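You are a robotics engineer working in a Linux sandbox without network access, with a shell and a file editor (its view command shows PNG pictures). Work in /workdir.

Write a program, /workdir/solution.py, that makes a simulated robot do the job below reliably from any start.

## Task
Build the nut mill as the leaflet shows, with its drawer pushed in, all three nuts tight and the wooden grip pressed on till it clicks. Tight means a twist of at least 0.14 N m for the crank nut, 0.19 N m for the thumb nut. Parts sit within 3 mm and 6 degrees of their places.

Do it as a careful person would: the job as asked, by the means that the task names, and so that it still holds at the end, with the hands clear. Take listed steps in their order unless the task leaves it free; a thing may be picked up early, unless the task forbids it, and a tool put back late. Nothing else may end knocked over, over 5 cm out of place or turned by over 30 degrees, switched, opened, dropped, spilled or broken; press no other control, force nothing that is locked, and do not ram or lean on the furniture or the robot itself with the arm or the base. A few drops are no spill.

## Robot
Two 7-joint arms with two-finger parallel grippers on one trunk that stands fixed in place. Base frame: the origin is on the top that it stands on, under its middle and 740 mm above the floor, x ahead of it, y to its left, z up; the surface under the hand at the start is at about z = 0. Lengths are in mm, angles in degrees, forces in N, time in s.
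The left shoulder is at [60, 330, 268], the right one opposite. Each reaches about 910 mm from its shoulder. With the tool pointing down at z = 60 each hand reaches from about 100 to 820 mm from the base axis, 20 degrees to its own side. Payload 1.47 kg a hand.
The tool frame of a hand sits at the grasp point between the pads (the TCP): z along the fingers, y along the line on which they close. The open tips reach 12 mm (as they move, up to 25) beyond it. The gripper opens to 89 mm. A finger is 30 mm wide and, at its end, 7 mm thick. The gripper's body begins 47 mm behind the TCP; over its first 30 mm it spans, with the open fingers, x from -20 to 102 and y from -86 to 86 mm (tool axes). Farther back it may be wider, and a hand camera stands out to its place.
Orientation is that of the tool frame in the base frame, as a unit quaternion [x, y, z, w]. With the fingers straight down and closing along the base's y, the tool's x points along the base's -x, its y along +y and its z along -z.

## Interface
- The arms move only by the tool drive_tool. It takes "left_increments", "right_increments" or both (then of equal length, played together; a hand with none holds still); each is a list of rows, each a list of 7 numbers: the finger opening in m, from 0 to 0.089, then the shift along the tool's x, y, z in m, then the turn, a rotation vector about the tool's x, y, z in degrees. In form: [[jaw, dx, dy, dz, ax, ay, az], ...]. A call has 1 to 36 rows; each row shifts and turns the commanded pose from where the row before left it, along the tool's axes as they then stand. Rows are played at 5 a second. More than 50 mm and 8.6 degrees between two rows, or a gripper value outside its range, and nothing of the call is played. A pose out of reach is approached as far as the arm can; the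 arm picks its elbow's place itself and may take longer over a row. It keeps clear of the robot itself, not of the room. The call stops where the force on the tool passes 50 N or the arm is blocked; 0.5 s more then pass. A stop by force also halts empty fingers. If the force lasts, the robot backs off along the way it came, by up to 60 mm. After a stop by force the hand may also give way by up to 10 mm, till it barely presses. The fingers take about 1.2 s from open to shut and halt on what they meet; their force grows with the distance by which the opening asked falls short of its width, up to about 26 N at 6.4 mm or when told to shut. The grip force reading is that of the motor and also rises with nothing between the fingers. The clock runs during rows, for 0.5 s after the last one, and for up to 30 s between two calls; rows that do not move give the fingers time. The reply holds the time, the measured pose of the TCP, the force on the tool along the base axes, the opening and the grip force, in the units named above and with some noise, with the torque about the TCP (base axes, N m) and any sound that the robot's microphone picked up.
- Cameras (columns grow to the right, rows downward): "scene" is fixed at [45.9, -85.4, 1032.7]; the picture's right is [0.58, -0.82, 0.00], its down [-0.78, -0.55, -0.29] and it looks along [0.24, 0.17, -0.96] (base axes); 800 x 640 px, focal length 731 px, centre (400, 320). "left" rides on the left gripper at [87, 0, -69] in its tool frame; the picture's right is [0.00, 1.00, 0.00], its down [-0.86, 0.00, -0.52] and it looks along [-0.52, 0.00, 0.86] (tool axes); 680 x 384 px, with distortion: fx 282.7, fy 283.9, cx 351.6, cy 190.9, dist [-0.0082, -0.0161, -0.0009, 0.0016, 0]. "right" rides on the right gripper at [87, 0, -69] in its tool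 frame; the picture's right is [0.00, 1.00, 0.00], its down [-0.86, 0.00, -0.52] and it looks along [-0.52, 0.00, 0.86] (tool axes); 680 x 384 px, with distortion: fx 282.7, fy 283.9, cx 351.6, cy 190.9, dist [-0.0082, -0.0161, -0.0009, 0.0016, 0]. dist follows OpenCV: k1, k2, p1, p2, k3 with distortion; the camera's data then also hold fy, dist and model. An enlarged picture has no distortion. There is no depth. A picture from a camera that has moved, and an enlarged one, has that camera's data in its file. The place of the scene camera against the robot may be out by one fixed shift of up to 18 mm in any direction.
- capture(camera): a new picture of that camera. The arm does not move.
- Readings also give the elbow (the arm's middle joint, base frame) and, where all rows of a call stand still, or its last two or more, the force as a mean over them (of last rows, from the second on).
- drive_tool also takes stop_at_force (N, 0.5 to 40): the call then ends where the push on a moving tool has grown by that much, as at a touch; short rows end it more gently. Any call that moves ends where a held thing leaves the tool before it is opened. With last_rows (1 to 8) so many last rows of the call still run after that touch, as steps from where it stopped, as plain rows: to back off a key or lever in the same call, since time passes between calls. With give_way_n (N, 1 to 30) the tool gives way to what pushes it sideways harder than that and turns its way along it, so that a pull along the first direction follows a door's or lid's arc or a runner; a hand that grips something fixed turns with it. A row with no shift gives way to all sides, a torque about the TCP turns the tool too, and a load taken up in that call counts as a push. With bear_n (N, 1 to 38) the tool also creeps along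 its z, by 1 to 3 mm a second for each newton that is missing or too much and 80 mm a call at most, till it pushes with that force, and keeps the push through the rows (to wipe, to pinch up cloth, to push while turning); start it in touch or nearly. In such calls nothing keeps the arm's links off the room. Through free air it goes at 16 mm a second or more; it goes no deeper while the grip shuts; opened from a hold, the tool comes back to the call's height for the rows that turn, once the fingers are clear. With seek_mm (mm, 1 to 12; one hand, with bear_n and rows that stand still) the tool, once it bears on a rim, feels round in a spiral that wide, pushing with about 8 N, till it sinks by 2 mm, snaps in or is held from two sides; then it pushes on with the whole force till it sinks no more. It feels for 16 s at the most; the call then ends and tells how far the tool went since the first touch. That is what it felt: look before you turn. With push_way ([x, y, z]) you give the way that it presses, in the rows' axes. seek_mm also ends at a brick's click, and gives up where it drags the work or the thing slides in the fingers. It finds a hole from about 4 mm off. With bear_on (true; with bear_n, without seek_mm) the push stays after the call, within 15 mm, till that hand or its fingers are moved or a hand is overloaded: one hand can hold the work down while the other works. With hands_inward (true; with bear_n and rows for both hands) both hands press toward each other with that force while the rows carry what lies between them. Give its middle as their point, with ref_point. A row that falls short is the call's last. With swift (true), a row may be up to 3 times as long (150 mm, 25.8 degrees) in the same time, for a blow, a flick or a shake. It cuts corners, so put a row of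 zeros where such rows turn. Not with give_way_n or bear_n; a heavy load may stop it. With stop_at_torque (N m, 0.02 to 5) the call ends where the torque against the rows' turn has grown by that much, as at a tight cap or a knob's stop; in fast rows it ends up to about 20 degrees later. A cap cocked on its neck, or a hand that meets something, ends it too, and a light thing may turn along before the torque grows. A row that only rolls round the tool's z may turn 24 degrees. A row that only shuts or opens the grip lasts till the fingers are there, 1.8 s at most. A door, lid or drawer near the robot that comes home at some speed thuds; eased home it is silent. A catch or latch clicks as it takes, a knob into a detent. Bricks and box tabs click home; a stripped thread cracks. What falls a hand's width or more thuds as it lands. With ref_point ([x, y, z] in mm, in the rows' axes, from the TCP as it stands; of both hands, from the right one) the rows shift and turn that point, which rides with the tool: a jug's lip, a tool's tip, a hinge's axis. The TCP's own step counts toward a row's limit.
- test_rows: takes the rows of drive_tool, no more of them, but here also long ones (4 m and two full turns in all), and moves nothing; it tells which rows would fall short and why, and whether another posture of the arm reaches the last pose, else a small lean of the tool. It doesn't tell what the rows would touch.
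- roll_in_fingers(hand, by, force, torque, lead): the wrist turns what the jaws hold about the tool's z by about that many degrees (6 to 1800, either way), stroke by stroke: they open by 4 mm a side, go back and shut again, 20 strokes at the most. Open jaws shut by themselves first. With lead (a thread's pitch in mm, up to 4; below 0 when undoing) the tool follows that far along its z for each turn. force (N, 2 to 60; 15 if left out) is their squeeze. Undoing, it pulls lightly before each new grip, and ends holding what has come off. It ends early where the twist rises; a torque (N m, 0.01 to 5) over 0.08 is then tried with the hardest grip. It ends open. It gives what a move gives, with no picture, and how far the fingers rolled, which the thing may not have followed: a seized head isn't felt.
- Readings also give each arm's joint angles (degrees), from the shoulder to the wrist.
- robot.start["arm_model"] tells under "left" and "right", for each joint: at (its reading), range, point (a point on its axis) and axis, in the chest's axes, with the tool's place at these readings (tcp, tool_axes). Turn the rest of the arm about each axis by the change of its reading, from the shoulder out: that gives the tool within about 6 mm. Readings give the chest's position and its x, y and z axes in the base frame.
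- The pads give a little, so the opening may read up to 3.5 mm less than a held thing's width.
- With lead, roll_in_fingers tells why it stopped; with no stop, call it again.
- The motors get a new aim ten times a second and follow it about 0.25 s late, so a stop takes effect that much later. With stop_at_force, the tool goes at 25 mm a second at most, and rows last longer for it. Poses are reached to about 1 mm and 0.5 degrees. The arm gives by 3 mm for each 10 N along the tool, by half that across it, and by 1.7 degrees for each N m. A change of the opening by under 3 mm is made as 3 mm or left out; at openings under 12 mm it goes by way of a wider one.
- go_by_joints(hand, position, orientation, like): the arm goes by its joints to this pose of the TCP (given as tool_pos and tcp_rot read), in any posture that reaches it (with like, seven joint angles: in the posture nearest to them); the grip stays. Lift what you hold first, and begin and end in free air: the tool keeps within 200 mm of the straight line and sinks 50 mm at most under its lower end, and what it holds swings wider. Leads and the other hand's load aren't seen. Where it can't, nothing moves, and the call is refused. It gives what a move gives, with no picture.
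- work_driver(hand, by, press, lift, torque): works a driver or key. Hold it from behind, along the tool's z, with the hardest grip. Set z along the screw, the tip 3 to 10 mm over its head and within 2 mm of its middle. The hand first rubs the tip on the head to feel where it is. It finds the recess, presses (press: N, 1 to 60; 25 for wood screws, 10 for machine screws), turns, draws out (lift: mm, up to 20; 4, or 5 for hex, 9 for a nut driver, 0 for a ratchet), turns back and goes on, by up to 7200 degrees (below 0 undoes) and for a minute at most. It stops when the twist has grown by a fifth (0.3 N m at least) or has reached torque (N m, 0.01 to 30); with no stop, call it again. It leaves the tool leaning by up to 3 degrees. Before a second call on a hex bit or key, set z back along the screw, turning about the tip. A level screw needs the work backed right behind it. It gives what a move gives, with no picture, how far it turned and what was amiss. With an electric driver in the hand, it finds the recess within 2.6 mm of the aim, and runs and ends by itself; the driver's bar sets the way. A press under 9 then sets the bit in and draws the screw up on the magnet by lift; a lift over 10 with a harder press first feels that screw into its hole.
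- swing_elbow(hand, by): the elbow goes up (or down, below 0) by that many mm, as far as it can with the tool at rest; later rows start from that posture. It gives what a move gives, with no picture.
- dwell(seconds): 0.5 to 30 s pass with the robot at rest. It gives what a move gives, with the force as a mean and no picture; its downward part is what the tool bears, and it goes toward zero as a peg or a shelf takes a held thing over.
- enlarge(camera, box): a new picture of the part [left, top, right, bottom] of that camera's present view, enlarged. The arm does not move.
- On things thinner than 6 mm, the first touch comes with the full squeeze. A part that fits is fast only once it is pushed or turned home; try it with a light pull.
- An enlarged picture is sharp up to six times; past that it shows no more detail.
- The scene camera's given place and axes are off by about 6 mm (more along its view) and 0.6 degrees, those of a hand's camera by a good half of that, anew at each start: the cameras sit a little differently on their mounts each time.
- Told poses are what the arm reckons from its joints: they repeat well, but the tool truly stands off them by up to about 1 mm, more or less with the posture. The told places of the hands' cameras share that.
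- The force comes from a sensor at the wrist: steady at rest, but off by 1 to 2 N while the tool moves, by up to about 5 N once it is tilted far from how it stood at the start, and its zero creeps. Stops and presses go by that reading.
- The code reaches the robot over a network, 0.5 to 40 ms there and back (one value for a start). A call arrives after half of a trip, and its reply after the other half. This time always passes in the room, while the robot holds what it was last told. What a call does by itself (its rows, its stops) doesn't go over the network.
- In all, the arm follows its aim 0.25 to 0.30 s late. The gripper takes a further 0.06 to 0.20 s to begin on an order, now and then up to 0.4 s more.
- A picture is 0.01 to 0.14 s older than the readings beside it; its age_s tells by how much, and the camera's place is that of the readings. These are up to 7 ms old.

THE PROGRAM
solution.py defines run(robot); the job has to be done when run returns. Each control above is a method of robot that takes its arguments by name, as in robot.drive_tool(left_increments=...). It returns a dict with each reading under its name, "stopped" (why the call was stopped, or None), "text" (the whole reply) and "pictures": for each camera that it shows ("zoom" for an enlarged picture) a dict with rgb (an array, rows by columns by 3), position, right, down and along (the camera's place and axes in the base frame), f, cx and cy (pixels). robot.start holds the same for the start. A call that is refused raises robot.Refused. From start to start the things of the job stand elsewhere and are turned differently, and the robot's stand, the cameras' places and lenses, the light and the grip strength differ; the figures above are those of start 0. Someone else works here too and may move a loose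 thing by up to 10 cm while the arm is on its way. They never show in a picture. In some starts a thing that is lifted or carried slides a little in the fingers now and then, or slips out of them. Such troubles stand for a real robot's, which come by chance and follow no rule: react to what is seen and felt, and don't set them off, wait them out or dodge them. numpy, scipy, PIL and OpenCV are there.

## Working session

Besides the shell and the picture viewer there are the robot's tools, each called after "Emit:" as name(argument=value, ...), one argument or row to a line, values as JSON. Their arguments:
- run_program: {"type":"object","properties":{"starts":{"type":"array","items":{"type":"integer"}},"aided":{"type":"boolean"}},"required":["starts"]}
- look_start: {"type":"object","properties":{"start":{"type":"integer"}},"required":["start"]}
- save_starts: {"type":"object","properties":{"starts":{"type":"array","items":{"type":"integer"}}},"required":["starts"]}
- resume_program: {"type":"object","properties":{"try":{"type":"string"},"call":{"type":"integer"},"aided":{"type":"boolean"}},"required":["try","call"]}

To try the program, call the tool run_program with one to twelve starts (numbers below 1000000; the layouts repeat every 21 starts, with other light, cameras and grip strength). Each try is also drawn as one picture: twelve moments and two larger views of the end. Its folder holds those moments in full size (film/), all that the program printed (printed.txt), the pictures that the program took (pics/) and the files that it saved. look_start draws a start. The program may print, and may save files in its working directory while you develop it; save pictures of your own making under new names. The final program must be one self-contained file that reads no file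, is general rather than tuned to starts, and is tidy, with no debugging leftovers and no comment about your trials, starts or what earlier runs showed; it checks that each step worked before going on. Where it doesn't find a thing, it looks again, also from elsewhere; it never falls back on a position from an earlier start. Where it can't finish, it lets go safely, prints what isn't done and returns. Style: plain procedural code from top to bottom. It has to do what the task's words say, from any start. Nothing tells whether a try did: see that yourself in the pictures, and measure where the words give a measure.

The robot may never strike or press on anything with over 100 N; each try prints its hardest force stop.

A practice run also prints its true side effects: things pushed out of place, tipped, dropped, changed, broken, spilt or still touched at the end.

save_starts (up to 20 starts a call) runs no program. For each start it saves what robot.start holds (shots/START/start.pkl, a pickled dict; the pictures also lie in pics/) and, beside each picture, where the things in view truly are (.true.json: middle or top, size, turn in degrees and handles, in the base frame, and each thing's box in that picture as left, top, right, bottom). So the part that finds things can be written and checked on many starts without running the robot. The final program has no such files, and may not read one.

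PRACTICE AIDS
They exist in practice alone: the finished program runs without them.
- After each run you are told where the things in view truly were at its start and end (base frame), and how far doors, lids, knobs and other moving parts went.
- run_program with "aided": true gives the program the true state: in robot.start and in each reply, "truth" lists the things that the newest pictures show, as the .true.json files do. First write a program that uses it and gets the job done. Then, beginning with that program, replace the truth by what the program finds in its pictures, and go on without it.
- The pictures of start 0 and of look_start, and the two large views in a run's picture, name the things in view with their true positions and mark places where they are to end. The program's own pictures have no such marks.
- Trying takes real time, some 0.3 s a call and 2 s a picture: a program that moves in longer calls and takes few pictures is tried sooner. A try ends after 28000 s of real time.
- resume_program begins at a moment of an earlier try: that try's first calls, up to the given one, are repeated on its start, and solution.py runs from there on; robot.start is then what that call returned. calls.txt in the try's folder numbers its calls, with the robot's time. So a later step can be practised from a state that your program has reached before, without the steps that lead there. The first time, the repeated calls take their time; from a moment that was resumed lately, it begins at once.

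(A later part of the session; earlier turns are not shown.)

Emit:
run_program(
  starts=[106,109,110,111,112,113,117,118,123,124],
)

```text
start 106: the program ran to its end; ended at 2003 s after 1277 calls; force stops 0; side effects: none; picture: runs/045_start106/film.png
truly, at the start (base frame, mm): mill body middle [400.0, 69.0, 73.0], turned -90.0 degrees; meal drawer middle [139.0, 16.0, 19.0], turned -121.0 degrees; burr ring middle [382.0, 413.0, 12.0], turned 6.0 degrees; cone shaft middle [416.0, -132.0, 73.0], turned -94.0 degrees; brass hopper middle [459.0, 239.0, 26.0], turned -153.0 degrees; bridge bar middle [371.0, -129.0, 23.0], turned -94.0 degrees; nylon bush middle [279.0, 98.0, 5.0], turned 134.0 degrees; knurled collar middle [296.0, 44.0, 8.0], turned -115.0 degrees; crank arm middle [569.0, -222.0, 19.0], turned 24.0 degrees; long spacer middle [475.0, -86.0, 30.0], turned -174.0 degrees; long spacer middle [478.0, 357.0, 30.0], turned -60.0 degrees; wooden grip middle [187.0, -75.0, 12.0], turned 176.0 degrees; crank nut middle [415.0, -257.0, 9.0], turned 102.0 degrees; thumb nut middle [68.0, -140.0, 9.0], turned 77.0 degrees; thumb nut middle [514.0, 64.0, 9.0], turned -132.0 degrees; parts board middle [374.0, -130.0, 9.0], turned -94.0 degrees
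truly, at the end (base frame, mm): mill body middle [400.0, 69.0, 73.0], turned -90.0 degrees; meal drawer middle [380.0, 71.0, 29.0], turned -90.0 degrees; burr ring middle [399.0, 68.0, 76.0], turned -68.0 degrees; cone shaft middle [398.0, 68.0, 119.0], turned -141.0 degrees; brass hopper middle [399.0, 68.0, 96.0], turned 145.0 degrees; bridge bar middle [399.0, 68.0, 129.0], turned -90.0 degrees; nylon bush middle [398.0, 67.0, 139.0], turned 46.0 degrees; knurled collar middle [398.0, 67.0, 151.0], turned 154.0 degrees; crank arm middle [371.0, 40.0, 175.0], turned -136.0 degrees; long spacer middle [400.0, 11.0, 94.0], turned 140.0 degrees; long spacer middle [399.0, 128.0, 94.0], turned -158.0 degrees; wooden grip middle [343.0, 12.0, 188.0], turned -83.0 degrees; crank nut middle [398.0, 66.0, 179.0], turned 171.0 degrees; thumb nut middle [399.0, 127.0, 143.0], turned -142.0 degrees; thumb nut middle [400.0, 11.0, 143.0], turned 26.0 degrees; kulfi mould middle [321.0, -530.0, 43.0], turned 90.0 degrees
At 288 s: the hopper is not where it was.
At 850 s: no hand can take the thumb nut 2.
At 934 s: no hand can take the thumb nut 2.
At 1764 s: the grip is not to be seen.
The nut mill is built.

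start 109: the program ran to its end; ended at 1639 s after 941 calls; force stops 0; side effects: none; picture: runs/045_start109/film.png
truly, at the start (base frame, mm): mill body middle [454.0, 489.0, 73.0], turned 97.0 degrees; meal drawer middle [245.0, 627.0, 19.0], turned -90.0 degrees; burr ring middle [211.0, 397.0, 12.0], turned 32.0 degrees; cone shaft middle [507.0, 237.0, 73.0], turned -92.0 degrees; brass hopper middle [398.0, 712.0, 26.0], turned -176.0 degrees; bridge bar middle [462.0, 238.0, 23.0], turned -92.0 degrees; nylon bush middle [155.0, 270.0, 5.0], turned -21.0 degrees; knurled collar middle [258.0, 289.0, 8.0], turned 68.0 degrees; crank arm middle [535.0, 141.0, 22.0], turned -60.0 degrees; long spacer middle [249.0, 710.0, 30.0], turned -112.0 degrees; long spacer middle [513.0, 621.0, 30.0], turned 171.0 degrees; wooden grip middle [215.0, 107.0, 12.0], turned 97.0 degrees; crank nut middle [284.0, 338.0, 9.0], turned -24.0 degrees; thumb nut middle [207.0, 523.0, 9.0], turned -69.0 degrees; thumb nut middle [311.0, 478.0, 9.0], turned 18.0 degrees; kulfi mould middle [321.0, 26.0, 43.0], turned 90.0 degrees
truly, at the end (base frame, mm): mill body middle [361.0, 515.0, 73.0], turned 58.0 degrees; meal drawer middle [379.0, 506.0, 29.0], turned 58.0 degrees; burr ring middle [362.0, 515.0, 76.0], turned 91.0 degrees; cone shaft middle [362.0, 515.0, 119.0], turned 94.0 degrees; brass hopper middle [362.0, 515.0, 96.0], turned 167.0 degrees; bridge bar middle [361.0, 515.0, 129.0], turned -122.0 degrees; nylon bush middle [362.0, 516.0, 139.0], turned 71.0 degrees; knurled collar middle [362.0, 516.0, 151.0], turned -137.0 degrees; crank arm middle [400.0, 524.0, 175.0], turned 12.0 degrees; long spacer middle [331.0, 466.0, 94.0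], turned -120.0 degrees; long spacer middle [392.0, 565.0, 94.0], turned 81.0 degrees; wooden grip middle [438.0, 533.0, 187.0], turned -39.0 degrees; crank nut middle [363.0, 516.0, 179.0], turned 145.0 degrees; thumb nut middle [331.0, 466.0, 143.0], turned 169.0 degrees; thumb nut middle [392.0, 565.0, 143.0], turned -109.0 degrees; bamboo stick middle [428.0, -505.0, 74.0], turned 90.0 degrees
The nut mill is built.

start 110: the program ran to its end; ended at 1605 s after 929 calls; force stops 0; side effects: none; picture: runs/045_start110/film.png
truly, at the start (base frame, mm): mill body middle [444.0, 494.0, 73.0], turned 101.0 degrees; meal drawer middle [311.0, 735.0, 19.0], turned -74.0 degrees; burr ring middle [304.0, 592.0, 12.0], turned 175.0 degrees; cone shaft middle [464.0, 283.0, 73.0], turned -96.0 degrees; brass hopper middle [452.0, 742.0, 26.0], turned -64.0 degrees; bridge bar middle [419.0, 288.0, 23.0], turned -96.0 degrees; nylon bush middle [302.0, 511.0, 5.0], turned 166.0 degrees; knurled collar middle [234.0, 210.0, 8.0], turned 53.0 degrees; crank arm middle [192.0, 531.0, 16.0], turned 83.0 degrees; long spacer middle [426.0, 618.0, 30.0], turned -157.0 degrees; long spacer middle [415.0, 842.0, 30.0], turned 175.0 degrees; wooden grip middle [166.0, 424.0, 12.0], turned 136.0 degrees; crank nut middle [254.0, 271.0, 9.0], turned 140.0 degrees; thumb nut middle [279.0, 455.0, 9.0], turned 20.0 degrees; thumb nut middle [320.0, 247.0, 9.0], turned 79.0 degrees; kulfi mould middle [321.0, 26.0, 43.0], turned 90.0 degrees
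truly, at the end (base frame, mm): mill body middle [415.0, 491.0, 73.0], turned 164.0 degrees; meal drawer middle [421.0, 510.0, 29.0], turned 164.0 degrees; burr ring middle [416.0, 491.0, 76.0], turned 129.0 degrees; cone shaft middle [415.0, 492.0, 119.0], turned 120.0 degrees; brass hopper middle [416.0, 491.0, 96.0], turned -81.0 degrees; bridge bar middle [416.0, 492.0, 129.0], turned -16.0 degrees; nylon bush middle [415.0, 492.0, 139.0], turned -32.0 degrees; knurled collar middle [415.0, 492.0, 151.0], turned 156.0 degrees; crank arm middle [396.0, 526.0, 174.0], turned 121.0 degrees; long spacer middle [359.0, 508.0, 94.0], turned 86.0 degrees; long spacer middle [471.0, 475.0, 94.0], turned -113.0 degrees; wooden grip middle [377.0, 560.0, 186.0], turned 168.0 degrees; crank nut middle [415.0, 493.0, 179.0], turned 137.0 degrees; thumb nut middle [471.0, 475.0, 143.0], turned 129.0 degrees; thumb nut middle [359.0, 507.0, 143.0], turned 160.0 degrees; bamboo stick middle [428.0, -505.0, 74.0], turned 90.0 degrees
The nut mill is built.

start 111: the program ran to its end; ended at 1663 s after 961 calls; force stops 0; side effects: none; picture: runs/045_start111/film.png
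truly, at the start (base frame, mm): mill body middle [402.0, 348.0, 73.0], turned -92.0 degrees; meal drawer middle [278.0, 593.0, 19.0], turned -152.0 degrees; burr ring middle [281.0, 364.0, 12.0], turned -156.0 degrees; cone shaft middle [477.0, 135.0, 73.0], turned -92.0 degrees; brass hopper middle [469.0, 620.0, 26.0], turned 144.0 degrees; bridge bar middle [432.0, 137.0, 23.0], turned -92.0 degrees; nylon bush middle [509.0, 318.0, 5.0], turned -42.0 degrees; knurled collar middle [636.0, 89.0, 8.0], turned 138.0 degrees; crank arm middle [264.0, 130.0, 16.0], turned -12.0 degrees; long spacer middle [217.0, 395.0, 30.0], turned 130.0 degrees; long spacer middle [328.0, 743.0, 30.0], turned 70.0 degrees; wooden grip middle [183.0, 37.0, 12.0], turned -168.0 degrees; crank nut middle [262.0, 299.0, 9.0], turned 23.0 degrees; thumb nut middle [165.0, 284.0, 9.0], turned -70.0 degrees; thumb nut middle [303.0, 209.0, 9.0], turned -35.0 degrees; kulfi mould middle [321.0, -74.0, 43.0], turned 90.0 degrees
truly, at the end (base frame, mm): mill body middle [402.0, 348.0, 73.0], turned -92.0 degrees; meal drawer middle [382.0, 348.0, 29.0], turned -93.0 degrees; burr ring middle [402.0, 347.0, 76.0], turned -83.0 degrees; cone shaft middle [401.0, 346.0, 119.0], turned -143.0 degrees; brass hopper middle [402.0, 347.0, 96.0], turned 157.0 degrees; bridge bar middle [402.0, 347.0, 129.0], turned -92.0 degrees; nylon bush middle [402.0, 346.0, 139.0], turned 160.0 degrees; knurled collar middle [401.0, 346.0, 151.0], turned -172.0 degrees; crank arm middle [373.0, 319.0, 174.0], turned -137.0 degrees; long spacer middle [404.0, 405.0, 94.0], turned -165.0 degrees; long spacer middle [399.0, 289.0, 94.0], turned 67.0 degrees; wooden grip middle [344.0, 292.0, 186.0],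 turned -92.0 degrees; crank nut middle [400.0, 345.0, 179.0], turned 109.0 degrees; thumb nut middle [404.0, 406.0, 143.0], turned 99.0 degrees; thumb nut middle [399.0, 290.0, 143.0], turned -3.0 degrees; bamboo stick middle [428.0, -605.0, 74.0], turned 90.0 degrees
The nut mill is built.

start 112: the program ran to its end; ended at 1524 s after 882 calls; force stops 0; side effects: none; picture: runs/045_start112/film.png
truly, at the start (base frame, mm): mill body middle [230.0, 472.0, 73.0], turned -158.0 degrees; meal drawer middle [567.0, 710.0, 19.0], turned 113.0 degrees; burr ring middle [408.0, 396.0, 12.0], turned 109.0 degrees; cone shaft middle [437.0, 193.0, 73.0], turned -88.0 degrees; brass hopper middle [180.0, 724.0, 26.0], turned 175.0 degrees; bridge bar middle [392.0, 192.0, 23.0], turned -88.0 degrees; nylon bush middle [257.0, 164.0, 5.0], turned 116.0 degrees; knurled collar middle [193.0, 162.0, 8.0], turned 128.0 degrees; crank arm middle [483.0, 111.0, 21.0], turned 145.0 degrees; long spacer middle [420.0, 737.0, 30.0], turned 121.0 degrees; long spacer middle [461.0, 546.0, 30.0], turned 148.0 degrees; wooden grip middle [270.0, 70.0, 20.0], turned 123.0 degrees; crank nut middle [80.0, 188.0, 9.0], turned 15.0 degrees; thumb nut middle [409.0, 503.0, 9.0], turned 55.0 degrees; thumb nut middle [271.0, 347.0, 9.0], turned -131.0 degrees; kulfi mould middle [271.0, -24.0, 43.0], turned 90.0 degrees
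truly, at the end (base frame, mm): mill body middle [258.0, 546.0, 73.0], turned 161.0 degrees; meal drawer middle [265.0, 564.0, 29.0], turned 161.0 degrees; burr ring middle [258.0, 546.0, 76.0], turned 89.0 degrees; cone shaft middle [257.0, 547.0, 119.0], turned 116.0 degrees; brass hopper middle [259.0, 546.0, 96.0], turned 81.0 degrees; bridge bar middle [257.0, 546.0, 129.0], turned 160.0 degrees; nylon bush middle [257.0, 547.0, 139.0], turned 141.0 degrees; knurled collar middle [257.0, 547.0, 151.0], turned -105.0 degrees; crank arm middle [241.0, 583.0, 174.0], turned 116.0 degrees; long spacer middle [203.0, 564.0, 94.0], turned 52.0 degrees; long spacer middle [313.0, 526.0, 94.0], turned 67.0 degrees; wooden grip middle [224.0, 619.0, 185.0], turned 146.0 degrees; crank nut middle [257.0, 548.0, 179.0], turned 85.0 degrees; thumb nut middle [203.0, 565.0, 143.0], turned 108.0 degrees; thumb nut middle [312.0, 526.0, 143.0], turned -8.0 degrees; bamboo stick middle [378.0, -555.0, 74.0], turned 90.0 degrees
The nut mill is built.

start 113: the program ran to its end; ended at 1572 s after 899 calls; force stops 0; side effects: none; picture: runs/045_start113/film.png
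truly, at the start (base frame, mm): mill body middle [346.0, 58.0, 73.0], turned -20.0 degrees; meal drawer middle [169.0, 98.0, 19.0], turned 7.0 degrees; burr ring middle [311.0, 396.0, 12.0], turned -158.0 degrees; cone shaft middle [463.0, -168.0, 73.0], turned -93.0 degrees; brass hopper middle [571.0, 375.0, 26.0], turned -37.0 degrees; bridge bar middle [418.0, -165.0, 23.0], turned -93.0 degrees; nylon bush middle [419.0, 219.0, 5.0], turned -148.0 degrees; knurled collar middle [206.0, -101.0, 8.0], turned -82.0 degrees; crank arm middle [477.0, 126.0, 16.0], turned -83.0 degrees; long spacer middle [318.0, 248.0, 30.0], turned 156.0 degrees; long spacer middle [431.0, 175.0, 30.0], turned -105.0 degrees; wooden grip middle [490.0, 8.0, 12.0], turned 127.0 degrees; crank nut middle [210.0, -21.0, 9.0], turned 159.0 degrees; thumb nut middle [319.0, -244.0, 9.0], turned -36.0 degrees; thumb nut middle [247.0, -202.0, 9.0], turned -21.0 degrees; parts board middle [421.0, -165.0, 9.0], turned -93.0 degrees
truly, at the end (base frame, mm): mill body middle [346.0, 58.0, 73.0], turned -20.0 degrees; meal drawer middle [339.0, 39.0, 29.0], turned -20.0 degrees; burr ring middle [347.0, 57.0, 76.0], turned 106.0 degrees; cone shaft middle [347.0, 57.0, 119.0], turned -70.0 degrees; brass hopper middle [347.0, 57.0, 96.0], turned -99.0 degrees; bridge bar middle [346.0, 58.0, 129.0], turned -20.0 degrees; nylon bush middle [347.0, 56.0, 139.0], turned -153.0 degrees; knurled collar middle [346.0, 56.0, 151.0], turned -28.0 degrees; crank arm middle [363.0, 22.0, 175.0], turned -63.0 degrees; long spacer middle [292.0, 77.0, 94.0], turned 155.0 degrees; long spacer middle [400.0, 37.0, 94.0], turned -89.0 degrees; wooden grip middle [380.0, -13.0, 188.0], turned -140.0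 degrees; crank nut middle [346.0, 56.0, 179.0], turned 120.0 degrees; thumb nut middle [401.0, 38.0, 143.0], turned 0.0 degrees; thumb nut middle [292.0, 78.0, 143.0], turned 73.0 degrees; kulfi mould middle [321.0, -530.0, 43.0], turned 90.0 degrees
At 262 s: the hopper has slipped out of the left hand.
The nut mill is built.

start 117: the program ran to its end; ended at 1696 s after 1063 calls; force stops 0; side effects: none; picture: runs/045_start117/film.png
truly, at the start (base frame, mm): mill body middle [438.0, 413.0, 73.0], turned -175.0 degrees; meal drawer middle [101.0, 644.0, 19.0], turned 50.0 degrees; burr ring middle [404.0, 675.0, 12.0], turned -117.0 degrees; cone shaft middle [490.0, 235.0, 73.0], turned -90.0 degrees; brass hopper middle [368.0, 799.0, 26.0], turned 118.0 degrees; bridge bar middle [445.0, 235.0, 23.0], turned -90.0 degrees; nylon bush middle [242.0, 450.0, 5.0], turned -144.0 degrees; knurled collar middle [212.0, 312.0, 8.0], turned 50.0 degrees; crank arm middle [286.0, 344.0, 16.0], turned -81.0 degrees; long spacer middle [236.0, 555.0, 30.0], turned -97.0 degrees; long spacer middle [643.0, 733.0, 30.0], turned -2.0 degrees; wooden grip middle [264.0, 501.0, 12.0], turned -40.0 degrees; crank nut middle [251.0, 194.0, 9.0], turned -71.0 degrees; thumb nut middle [284.0, 88.0, 9.0], turned -148.0 degrees; thumb nut middle [293.0, 238.0, 9.0], turned 78.0 degrees; kulfi mould middle [321.0, 26.0, 43.0], turned 90.0 degrees
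truly, at the end (base frame, mm): mill body middle [438.0, 413.0, 73.0], turned -175.0 degrees; meal drawer middle [436.0, 433.0, 29.0], turned -175.0 degrees; burr ring middle [439.0, 413.0, 76.0], turned -158.0 degrees; cone shaft middle [438.0, 414.0, 119.0], turned -135.0 degrees; brass hopper middle [439.0, 412.0, 96.0], turned 62.0 degrees; bridge bar middle [438.0, 413.0, 129.0], turned -175.0 degrees; nylon bush middle [437.0, 414.0, 139.0], turned 161.0 degrees; knurled collar middle [437.0, 414.0, 151.0], turned 60.0 degrees; crank arm middle [408.0, 438.0, 175.0], turned 141.0 degrees; long spacer middle [496.0, 419.0, 94.0], turned -144.0 degrees; long spacer middle [381.0, 408.0, 94.0], turned -135.0 degrees; wooden grip middle [377.0, 463.0, 188.0], turned 120.0 degrees; crank nut middle [437.0, 414.0, 179.0], turned -73.0 degrees; thumb nut middle [380.0, 408.0, 143.0], turned 16.0 degrees; thumb nut middle [496.0, 418.0, 143.0], turned 122.0 degrees; bamboo stick middle [428.0, -505.0, 74.0], turned 90.0 degrees
At 470 s: the bar has slipped out of the left hand.
At 1644 s: the crank does not stay where it is turned to.
The nut mill is built.

start 118: the program ran to its end; ended at 1769 s after 1172 calls; force stops 0; side effects: none; picture: runs/045_start118/film.png
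truly, at the start (base frame, mm): mill body middle [482.0, 381.0, 73.0], turned -179.0 degrees; meal drawer middle [198.0, 110.0, 19.0], turned -149.0 degrees; burr ring middle [394.0, 0.0, 12.0], turned -9.0 degrees; cone shaft middle [491.0, -143.0, 73.0], turned -72.0 degrees; brass hopper middle [316.0, 379.0, 26.0], turned -10.0 degrees; bridge bar middle [448.0, -157.0, 23.0], turned -72.0 degrees; nylon bush middle [123.0, -135.0, 5.0], turned 3.0 degrees; knurled collar middle [306.0, -30.0, 8.0], turned 20.0 degrees; crank arm middle [187.0, -50.0, 16.0], turned 178.0 degrees; long spacer middle [505.0, 26.0, 30.0], turned 133.0 degrees; long spacer middle [429.0, 91.0, 30.0], turned -126.0 degrees; wooden grip middle [236.0, -120.0, 12.0], turned 86.0 degrees; crank nut middle [199.0, -283.0, 9.0], turned 89.0 degrees; thumb nut middle [477.0, 107.0, 9.0], turned 115.0 degrees; thumb nut middle [207.0, -225.0, 9.0], turned 137.0 degrees; parts board middle [451.0, -156.0, 9.0], turned -72.0 degrees
truly, at the end (base frame, mm): mill body middle [473.0, 310.0, 73.0], turned -162.0 degrees; meal drawer middle [468.0, 329.0, 29.0], turned -162.0 degrees; burr ring middle [474.0, 310.0, 76.0], turned 85.0 degrees; cone shaft middle [472.0, 311.0, 119.0], turned -130.0 degrees; brass hopper middle [475.0, 310.0, 96.0], turned -97.0 degrees; bridge bar middle [473.0, 310.0, 129.0], turned -162.0 degrees; nylon bush middle [472.0, 311.0, 139.0], turned 125.0 degrees; knurled collar middle [472.0, 311.0, 151.0], turned 65.0 degrees; crank arm middle [438.0, 328.0, 175.0], turned 154.0 degrees; long spacer middle [418.0, 292.0, 94.0], turned 30.0 degrees; long spacer middle [528.0, 328.0, 94.0], turned -70.0 degrees; wooden grip middle [403.0, 345.0, 189.0], turned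 -79.0 degrees; crank nut middle [472.0, 312.0, 179.0], turned -55.0 degrees; thumb nut middle [418.0, 292.0, 143.0], turned -141.0 degrees; thumb nut middle [528.0, 328.0, 143.0], turned -61.0 degrees; kulfi mould middle [321.0, -530.0, 43.0], turned 90.0 degrees
At 1544 s: the crank is not to be seen.
At 1598 s: the crank is not to be seen.
At 1646 s: the crank is not to be seen.
At 1692 s: the crank is not to be seen.
The nut mill is built.

start 123: the program ran to its end; ended at 1973 s after 1223 calls; force stops 0; side effects: none; picture: runs/045_start123/film.png
truly, at the start (base frame, mm): mill body middle [235.0, 47.0, 73.0], turned 160.0 degrees; meal drawer middle [210.0, 456.0, 19.0], turned 168.0 degrees; burr ring middle [423.0, 429.0, 12.0], turned -138.0 degrees; cone shaft middle [461.0, 27.0, 73.0], turned -88.0 degrees; brass hopper middle [423.0, 572.0, 26.0], turned 110.0 degrees; bridge bar middle [416.0, 26.0, 23.0], turned -88.0 degrees; nylon bush middle [318.0, 262.0, 5.0], turned -52.0 degrees; knurled collar middle [179.0, 348.0, 8.0], turned 2.0 degrees; crank arm middle [173.0, -82.0, 16.0], turned 3.0 degrees; long spacer middle [356.0, 338.0, 30.0], turned 171.0 degrees; long spacer middle [311.0, 552.0, 30.0], turned 154.0 degrees; wooden grip middle [383.0, 194.0, 12.0], turned 28.0 degrees; crank nut middle [520.0, -46.0, 9.0], turned -74.0 degrees; thumb nut middle [148.0, 236.0, 9.0], turned 136.0 degrees; thumb nut middle [245.0, -89.0, 9.0], turned -71.0 degrees; leaflet middle [617.0, 207.0, 135.0], turned -88.0 degrees
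truly, at the end (base frame, mm): mill body middle [239.0, 55.0, 73.0], turned -175.0 degrees; meal drawer middle [238.0, 74.0, 29.0], turned -175.0 degrees; burr ring middle [239.0, 55.0, 76.0], turned 165.0 degrees; cone shaft middle [238.0, 55.0, 119.0], turned 130.0 degrees; brass hopper middle [239.0, 54.0, 96.0], turned 36.0 degrees; bridge bar middle [239.0, 54.0, 129.0], turned 4.0 degrees; nylon bush middle [238.0, 55.0, 139.0], turned -32.0 degrees; knurled collar middle [237.0, 55.0, 151.0], turned -68.0 degrees; crank arm middle [208.0, 80.0, 175.0], turned 139.0 degrees; long spacer middle [297.0, 59.0, 94.0], turned -5.0 degrees; long spacer middle [180.0, 50.0, 94.0], turned 112.0 degrees; wooden grip middle [178.0, 105.0, 187.0], turned 48.0 degrees; crank nut middle [237.0, 55.0, 179.0], turned 176.0 degrees; thumb nut middle [181.0, 50.0, 143.0], turned -123.0 degrees; thumb nut middle [297.0, 59.0, 143.0], turned 134.0 degrees; kulfi stand base middle [378.0, -480.0, 44.0], turned -90.0 degrees
At 123 s: the drawer has slipped out of the left hand.
At 1342 s: unsupported operand type(s) for -: 'NoneType' and 'float'.
The nut mill is built.

start 124: the program ran to its end; ended at 1749 s after 964 calls; force stops 0; side effects: none; picture: runs/045_start124/film.png
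truly, at the start (base frame, mm): mill body middle [396.0, 230.0, 73.0], turned 88.0 degrees; meal drawer middle [122.0, 163.0, 19.0], turned -147.0 degrees; burr ring middle [277.0, 75.0, 12.0], turned -131.0 degrees; cone shaft middle [482.0, -35.0, 73.0], turned -84.0 degrees; brass hopper middle [240.0, 473.0, 26.0], turned 162.0 degrees; bridge bar middle [438.0, -40.0, 23.0], turned -84.0 degrees; nylon bush middle [249.0, 144.0, 5.0], turned -143.0 degrees; knurled collar middle [505.0, 114.0, 8.0], turned -174.0 degrees; crank arm middle [363.0, -56.0, 16.0], turned 94.0 degrees; long spacer middle [548.0, 485.0, 30.0], turned 103.0 degrees; long spacer middle [364.0, 90.0, 30.0], turned 119.0 degrees; wooden grip middle [251.0, -202.0, 12.0], turned 98.0 degrees; crank nut middle [277.0, -40.0, 9.0], turned 45.0 degrees; thumb nut middle [195.0, -36.0, 9.0], turned -81.0 degrees; thumb nut middle [273.0, 242.0, 9.0], turned -29.0 degrees; parts board middle [441.0, -39.0, 9.0], turned -84.0 degrees
truly, at the end (base frame, mm): mill body middle [418.0, 269.0, 73.0], turned 133.0 degrees; meal drawer middle [433.0, 282.0, 29.0], turned 133.0 degrees; burr ring middle [417.0, 269.0, 76.0], turned -103.0 degrees; cone shaft middle [418.0, 270.0, 119.0], turned 177.0 degrees; brass hopper middle [418.0, 268.0, 96.0], turned 33.0 degrees; bridge bar middle [418.0, 269.0, 129.0], turned -47.0 degrees; nylon bush middle [418.0, 271.0, 139.0], turned -147.0 degrees; knurled collar middle [418.0, 271.0, 151.0], turned -43.0 degrees; crank arm middle [418.0, 310.0, 174.0], turned 90.0 degrees; long spacer middle [378.0, 311.0, 94.0], turned 40.0 degrees; long spacer middle [457.0, 226.0, 94.0], turned 119.0 degrees; wooden grip middle [419.0, 349.0, 185.0], turned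 -159.0 degrees; crank nut middle [418.0, 272.0, 179.0], turned 44.0 degrees; thumb nut middle [458.0, 227.0, 143.0], turned 46.0 degrees; thumb nut middle [378.0, 311.0, 143.0], turned 171.0 degrees; kulfi mould middle [321.0, -430.0, 43.0], turned 90.0 degrees
The nut mill is built.
```

```bash
cd /workdir; grep -A14 "MISHAP Trace" runs/045_start123/log.txt | cut -c1-170; echo ----; grep -n -B3 -A50 "STEP press_grip" runs/045_start118/log.txt | grep -v "   fit\|   find" | cut -c1-170 | head -120
```

```text
MISHAP Traceback (most recent call last):
  File "solution.py", line 2793, in attempt
    step(work, *arguments)
    ~~~~^^^^^^^^^^^^^^^^^^
  File "solution.py", line 2589, in fit_part
    seats = [put_on(work, name)]
             ~~~~~~^^^^^^^^^^^^
  File "solution.py", line 2537, in put_on
    fetch(work, name, suits)
    ~~~~~^^^^^^^^^^^^^^^^^^^
  File "solution.py", line 2115, in fetch
    move_aside(work, name, suits)
    ~~~~~~~~~~^^^^^^^^^^^^^^^^^^^
  File "solution.py", line 2087, in move_aside
    if take(work, hand, name, holds, partial(releases, name)):
----
250-#812 down grip short -0.8 t1469 [413.7 251.1 196. ] h110 F [-0.6, -0.3, 1.1] op 25.6 cpu119
251-   seated grip [-0.   0.   0.5] tilt 0.0 0.51 1.00
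252-CHECKPOINT step14 call 815
253:STEP press_grip 815 MB 282
254-   crank [468.8 307.1 158. ] y-146.3 t0.1 0.49
255-#835 fork short -0.5 t1499 [396.9 256.  181.5] h-42 F [0.0, 0.4, -0.6] op 66.4 cpu122
256-   #836 drive_tool: heard: snap
257-#837 pinched t1507 [396.7 255.6 182.3] h-42 F [-0.6, 0.3, 2.4] op 49.6 cpu122
258-   no route left [320. 560. 300.] y40.0 t180.0
259-CHECKPOINT step15 call 842
260-STEP point_crank 842 MB 282
261-   crank [467.3 305.6 158. ] y-147.1 t5.9 0.44
262-#850 turned -59 t1528 [398.3 340.1 214.1] h-0 F [-1.7, -0.4, 0.8] op 25.6 cpu125
263-   crank [467.5 305.2 158. ] y18.0 t0.3 0.52
264-   crank [468.8 308.6 158. ] y156.6 t0.0 0.12
265-   crank [468.8 308.6 158. ] y156.5 t0.0 0.16
266-MISHAP the crank is not to be seen
267-CHECKPOINT mishap858 call 858
268-STEP make_safe 858 MB 282
269-STEP survey 858 MB 282
270-   no route left [320. 560. 300.] y40.0 t180.0
271-   no route left [363.2 563.4 300. ] y23.0 t158.8
272-   no route left [351.3 562.3 300. ] y29.6 t175.2
273-   no route left [320. 560. 300.] y40.0 t180.0
274-   still there body 0.24 0.5400436378256436
275-   still there board 0.54 0.20846488718338724
276-STEP point_crank 926 MB 325
277-   crank [467.8 305.7 158. ] y17.9 t0.3 0.52
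278-   crank [469.2 309.1 158. ] y158.7 t6.0 0.19
279-   crank [469.2 309.1 158.1] y158.3 t0.1 0.17
280-MISHAP the crank is not to be seen
281-CHECKPOINT mishap932 call 932
282-STEP make_safe 932 MB 325
283-STEP survey 932 MB 325
284-   no route left [320. 560. 300.] y40.0 t180.0
285-   no route left [401.3 571.2 300. ] y43.1 t151.2
286-   no route left [371.4 533.6 300. ] y41.5 t180.0
287-   no route left [320. 560. 300.] y40.0 t180.0
288-   still there body 0.23 0.1850538630024375
289-   still there board 0.51 0.11887754525392559
290-STEP point_crank 998 MB 325
291-   crank [468.  305.7 158. ] y17.7 t0.3 0.45
292-   crank [469.4 309.2 158. ] y158.6 t6.0 0.19
293-   crank [469.3 309.1 158. ] y158.6 t0.0 0.19
294-MISHAP the crank is not to be seen
295-CHECKPOINT mishap1004 call 1004
296-STEP make_safe 1004 MB 325
297-STEP survey 1004 MB 325
298-   no route left [320. 560. 300.] y40.0 t180.0
299-   no route left [383.9 589.  300. ] y36.1 t155.6
300-   no route left [366.4 538.9 300. ] y34.1 t173.6
301-   no route left [320. 560. 300.] y40.0 t180.0
302-   still there body 0.24 0.26543701447782225
303-   still there board 0.57 0.3871764616859155
```

View /workdir/runs/045_start118/film.png

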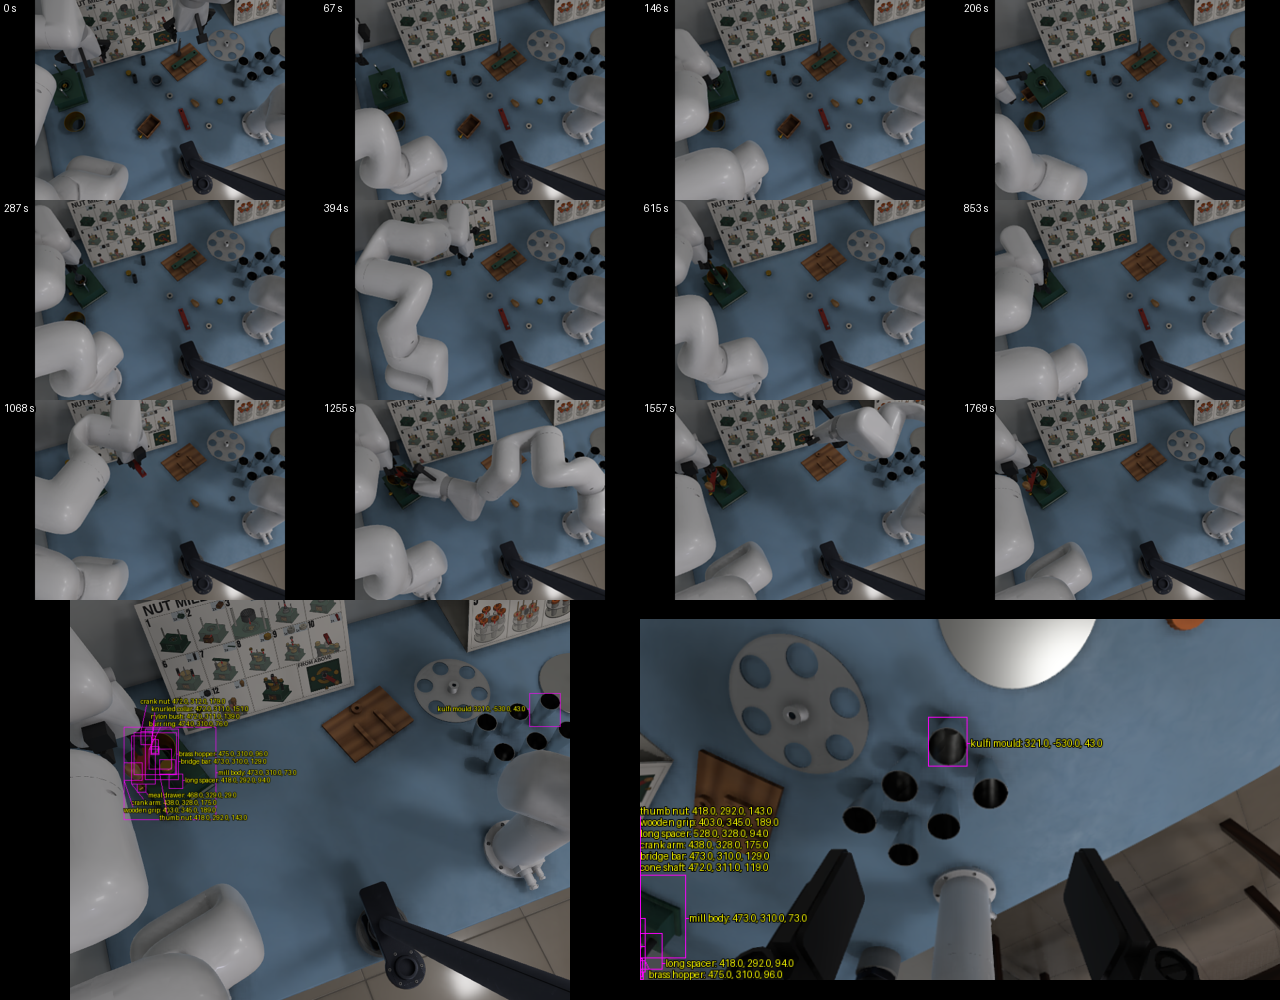

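```bash
cd /workdir; sed -n 304,340p runs/045_start118/log.txt | cut -c1-170; grep -n "crank \[\|aim tip\|aim pin\|seated crank\|calib" runs/045_start118/log.txt | head -20 | cut -c1-160; ls runs/045_start118/views | awk '$1>"0815" && $1<"0860"' | tr '\n' ' '; cat dev/vw.py
```

```text
STEP point_crank 1070 MB 325
   crank [468.1 305.5 158.1] y18.3 t0.3 0.59
   crank [469.5 309.  158. ] y158.4 t6.0 0.17
   crank [469.5 309.  158.1] y158.4 t0.1 0.17
MISHAP the crank is not to be seen
CHECKPOINT mishap1076 call 1076
STEP make_safe 1076 MB 325
STEP survey 1076 MB 325
   no route left [320. 560. 300.] y40.0 t180.0
   no route left [399.3 581.1 300. ] y23.8 t155.7
   no route left [355.4 552.5 300. ] y9.5 t179.2
   no route left [320. 560. 300.] y40.0 t180.0
   still there body 0.24 0.2294295808884243
   still there board 0.58 0.5115165481818312
STEP point_crank 1143 MB 325
   crank [468.1 305.8 158. ] y18.2 t0.2 0.56
   crank [469.5 309.2 158. ] y158.9 t6.0 0.21
#1153 turned -5 t1751 [402.1 342.8 213.9] h-0 F [1.4, -1.6, -2.3] op 25.6 cpu177
   crank [471.  312.1 158. ] y156.4 t0.1 0.55
#1162 turned -3 t1763 [402.7 345.4 213.2] h-0 F [2.9, -2.5, -4.1] op 25.2 cpu179
   crank [471.  310.8 158. ] y153.2 t0.2 0.53
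CHECKPOINT step16 call 1166
STEP make_safe 1166 MB 325
STEP park 1166 MB 325
   no route left [320. 560. 300.] y40.0 t180.0
STEP park 1167 MB 325
15:   found crank [224.8 -50.6   0.7] y178.5 t0.5 0.54
173:   aim tip [473.7 310.   57. ] y-56.3 t0.0 moved [ 1.1 -0.2 -0. ] 0.0 0.66
183:   aim tip [473.7 309.9  57. ] y-56.3 t0.0 moved [-0. -0.  0.] 0.0 0.62
189:   measure crank [224.1 -50.5   0.9] y178.4 t0.8 moved [-0.7  0.1  0.2] -0.0 score ['0.74']
191:   held crank [-0.1 -0.1 -0. ] 0.64
193:   aim tip [474.  310.1  57. ] y-56.7 t0.0 moved [ 0.3  0.2 -0. ] -0.3 0.64
194:   slid? crank [-0.4  0.   0.7] [ 0.1 -0.5  0. ] ['1.26', '1.21', '1.21', '1.28', '1.28'] 
196:   seated crank [ 1.1 -1.6 -3. ] tilt 1.6 0.22 1.00
199:   crank [472.1 308.5 156.5] y-144.3 t5.8 0.33
209:   aim tip [472.7 309.7  57. ] y-54.6 t0.0 moved [-1.2 -0.3  0. ] 0.0 0.60
231:   seated crank nut [-1.   0.4  0.4] tilt 0.0 0.65 1.00
234:   crank [470.7 308.4 156.5] y-146.4 t0.2 0.52
239:   aim pin [472.  308.7 158. ] y-146.4 t0.0 moved [1.3 0.3 0. ] -0.0 0.76
242:   aim pin [471.7 308.8 158. ] y-146.4 t0.0 moved [-0.2  0.1  0. ] -0.0 0.73
248:   aim pin [471.8 308.6 158. ] y-146.4 t0.0 moved [ 0.1 -0.1 -0. ] 0.0 0.73
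254:   crank [468.8 307.1 158. ] y-146.3 t0.1 0.49
261:   crank [467.3 305.6 158. ] y-147.1 t5.9 0.44
263:   crank [467.5 305.2 158. ] y18.0 t0.3 0.52
264:   crank [468.8 308.6 158. ] y156.6 t0.0 0.12
265:   crank [468.8 308.6 158. ] y156.5 t0.0 0.16
0815.pkl 0821.pkl 0844.pkl 0854.pkl 0856.pkl 0858.pkl """vw.py run cols width id[:names]... : montage of saved views with overlays (run = 029 or 029_start1)"""
exec(open('/workdir/dev/rig.py').read())
sys.path.insert(0,'/workdir/dev'); from mont import mont
def load(run,i):
    fs=sorted(glob.glob(sorted(glob.glob('/workdir/runs/%s*'%run))[0]+'/views/*.pkl')); f=[f for f in fs if int(os.path.basename(f)[:4])>=int(i)][0]
    d=load_view(f); d['work']=dict(things=d['things'],readings=d['readings']); return d
if __name__=='__main__':
    ims=[]
    for a in sys.argv[4:]:
        i,*names=a.split(':'); d=load(sys.argv[1],i); w=d['work']
        names=list(w['things']) if names==['all'] else [n.replace('_',' ') for n in names]
        im=draw(d['view'],[(shape_of(n),pose_of(w,n)) for n in names if n in w['things'] and len(shape_of(n)['edges'])]); cv2.putText(im,str(d['view']['id']),(5,25),0,.9,(0,255,255),2); ims.append(im)
    mont(ims,'/workdir/dev/m.png',int(sys.argv[2]),int(sys.argv[3]),1)
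```

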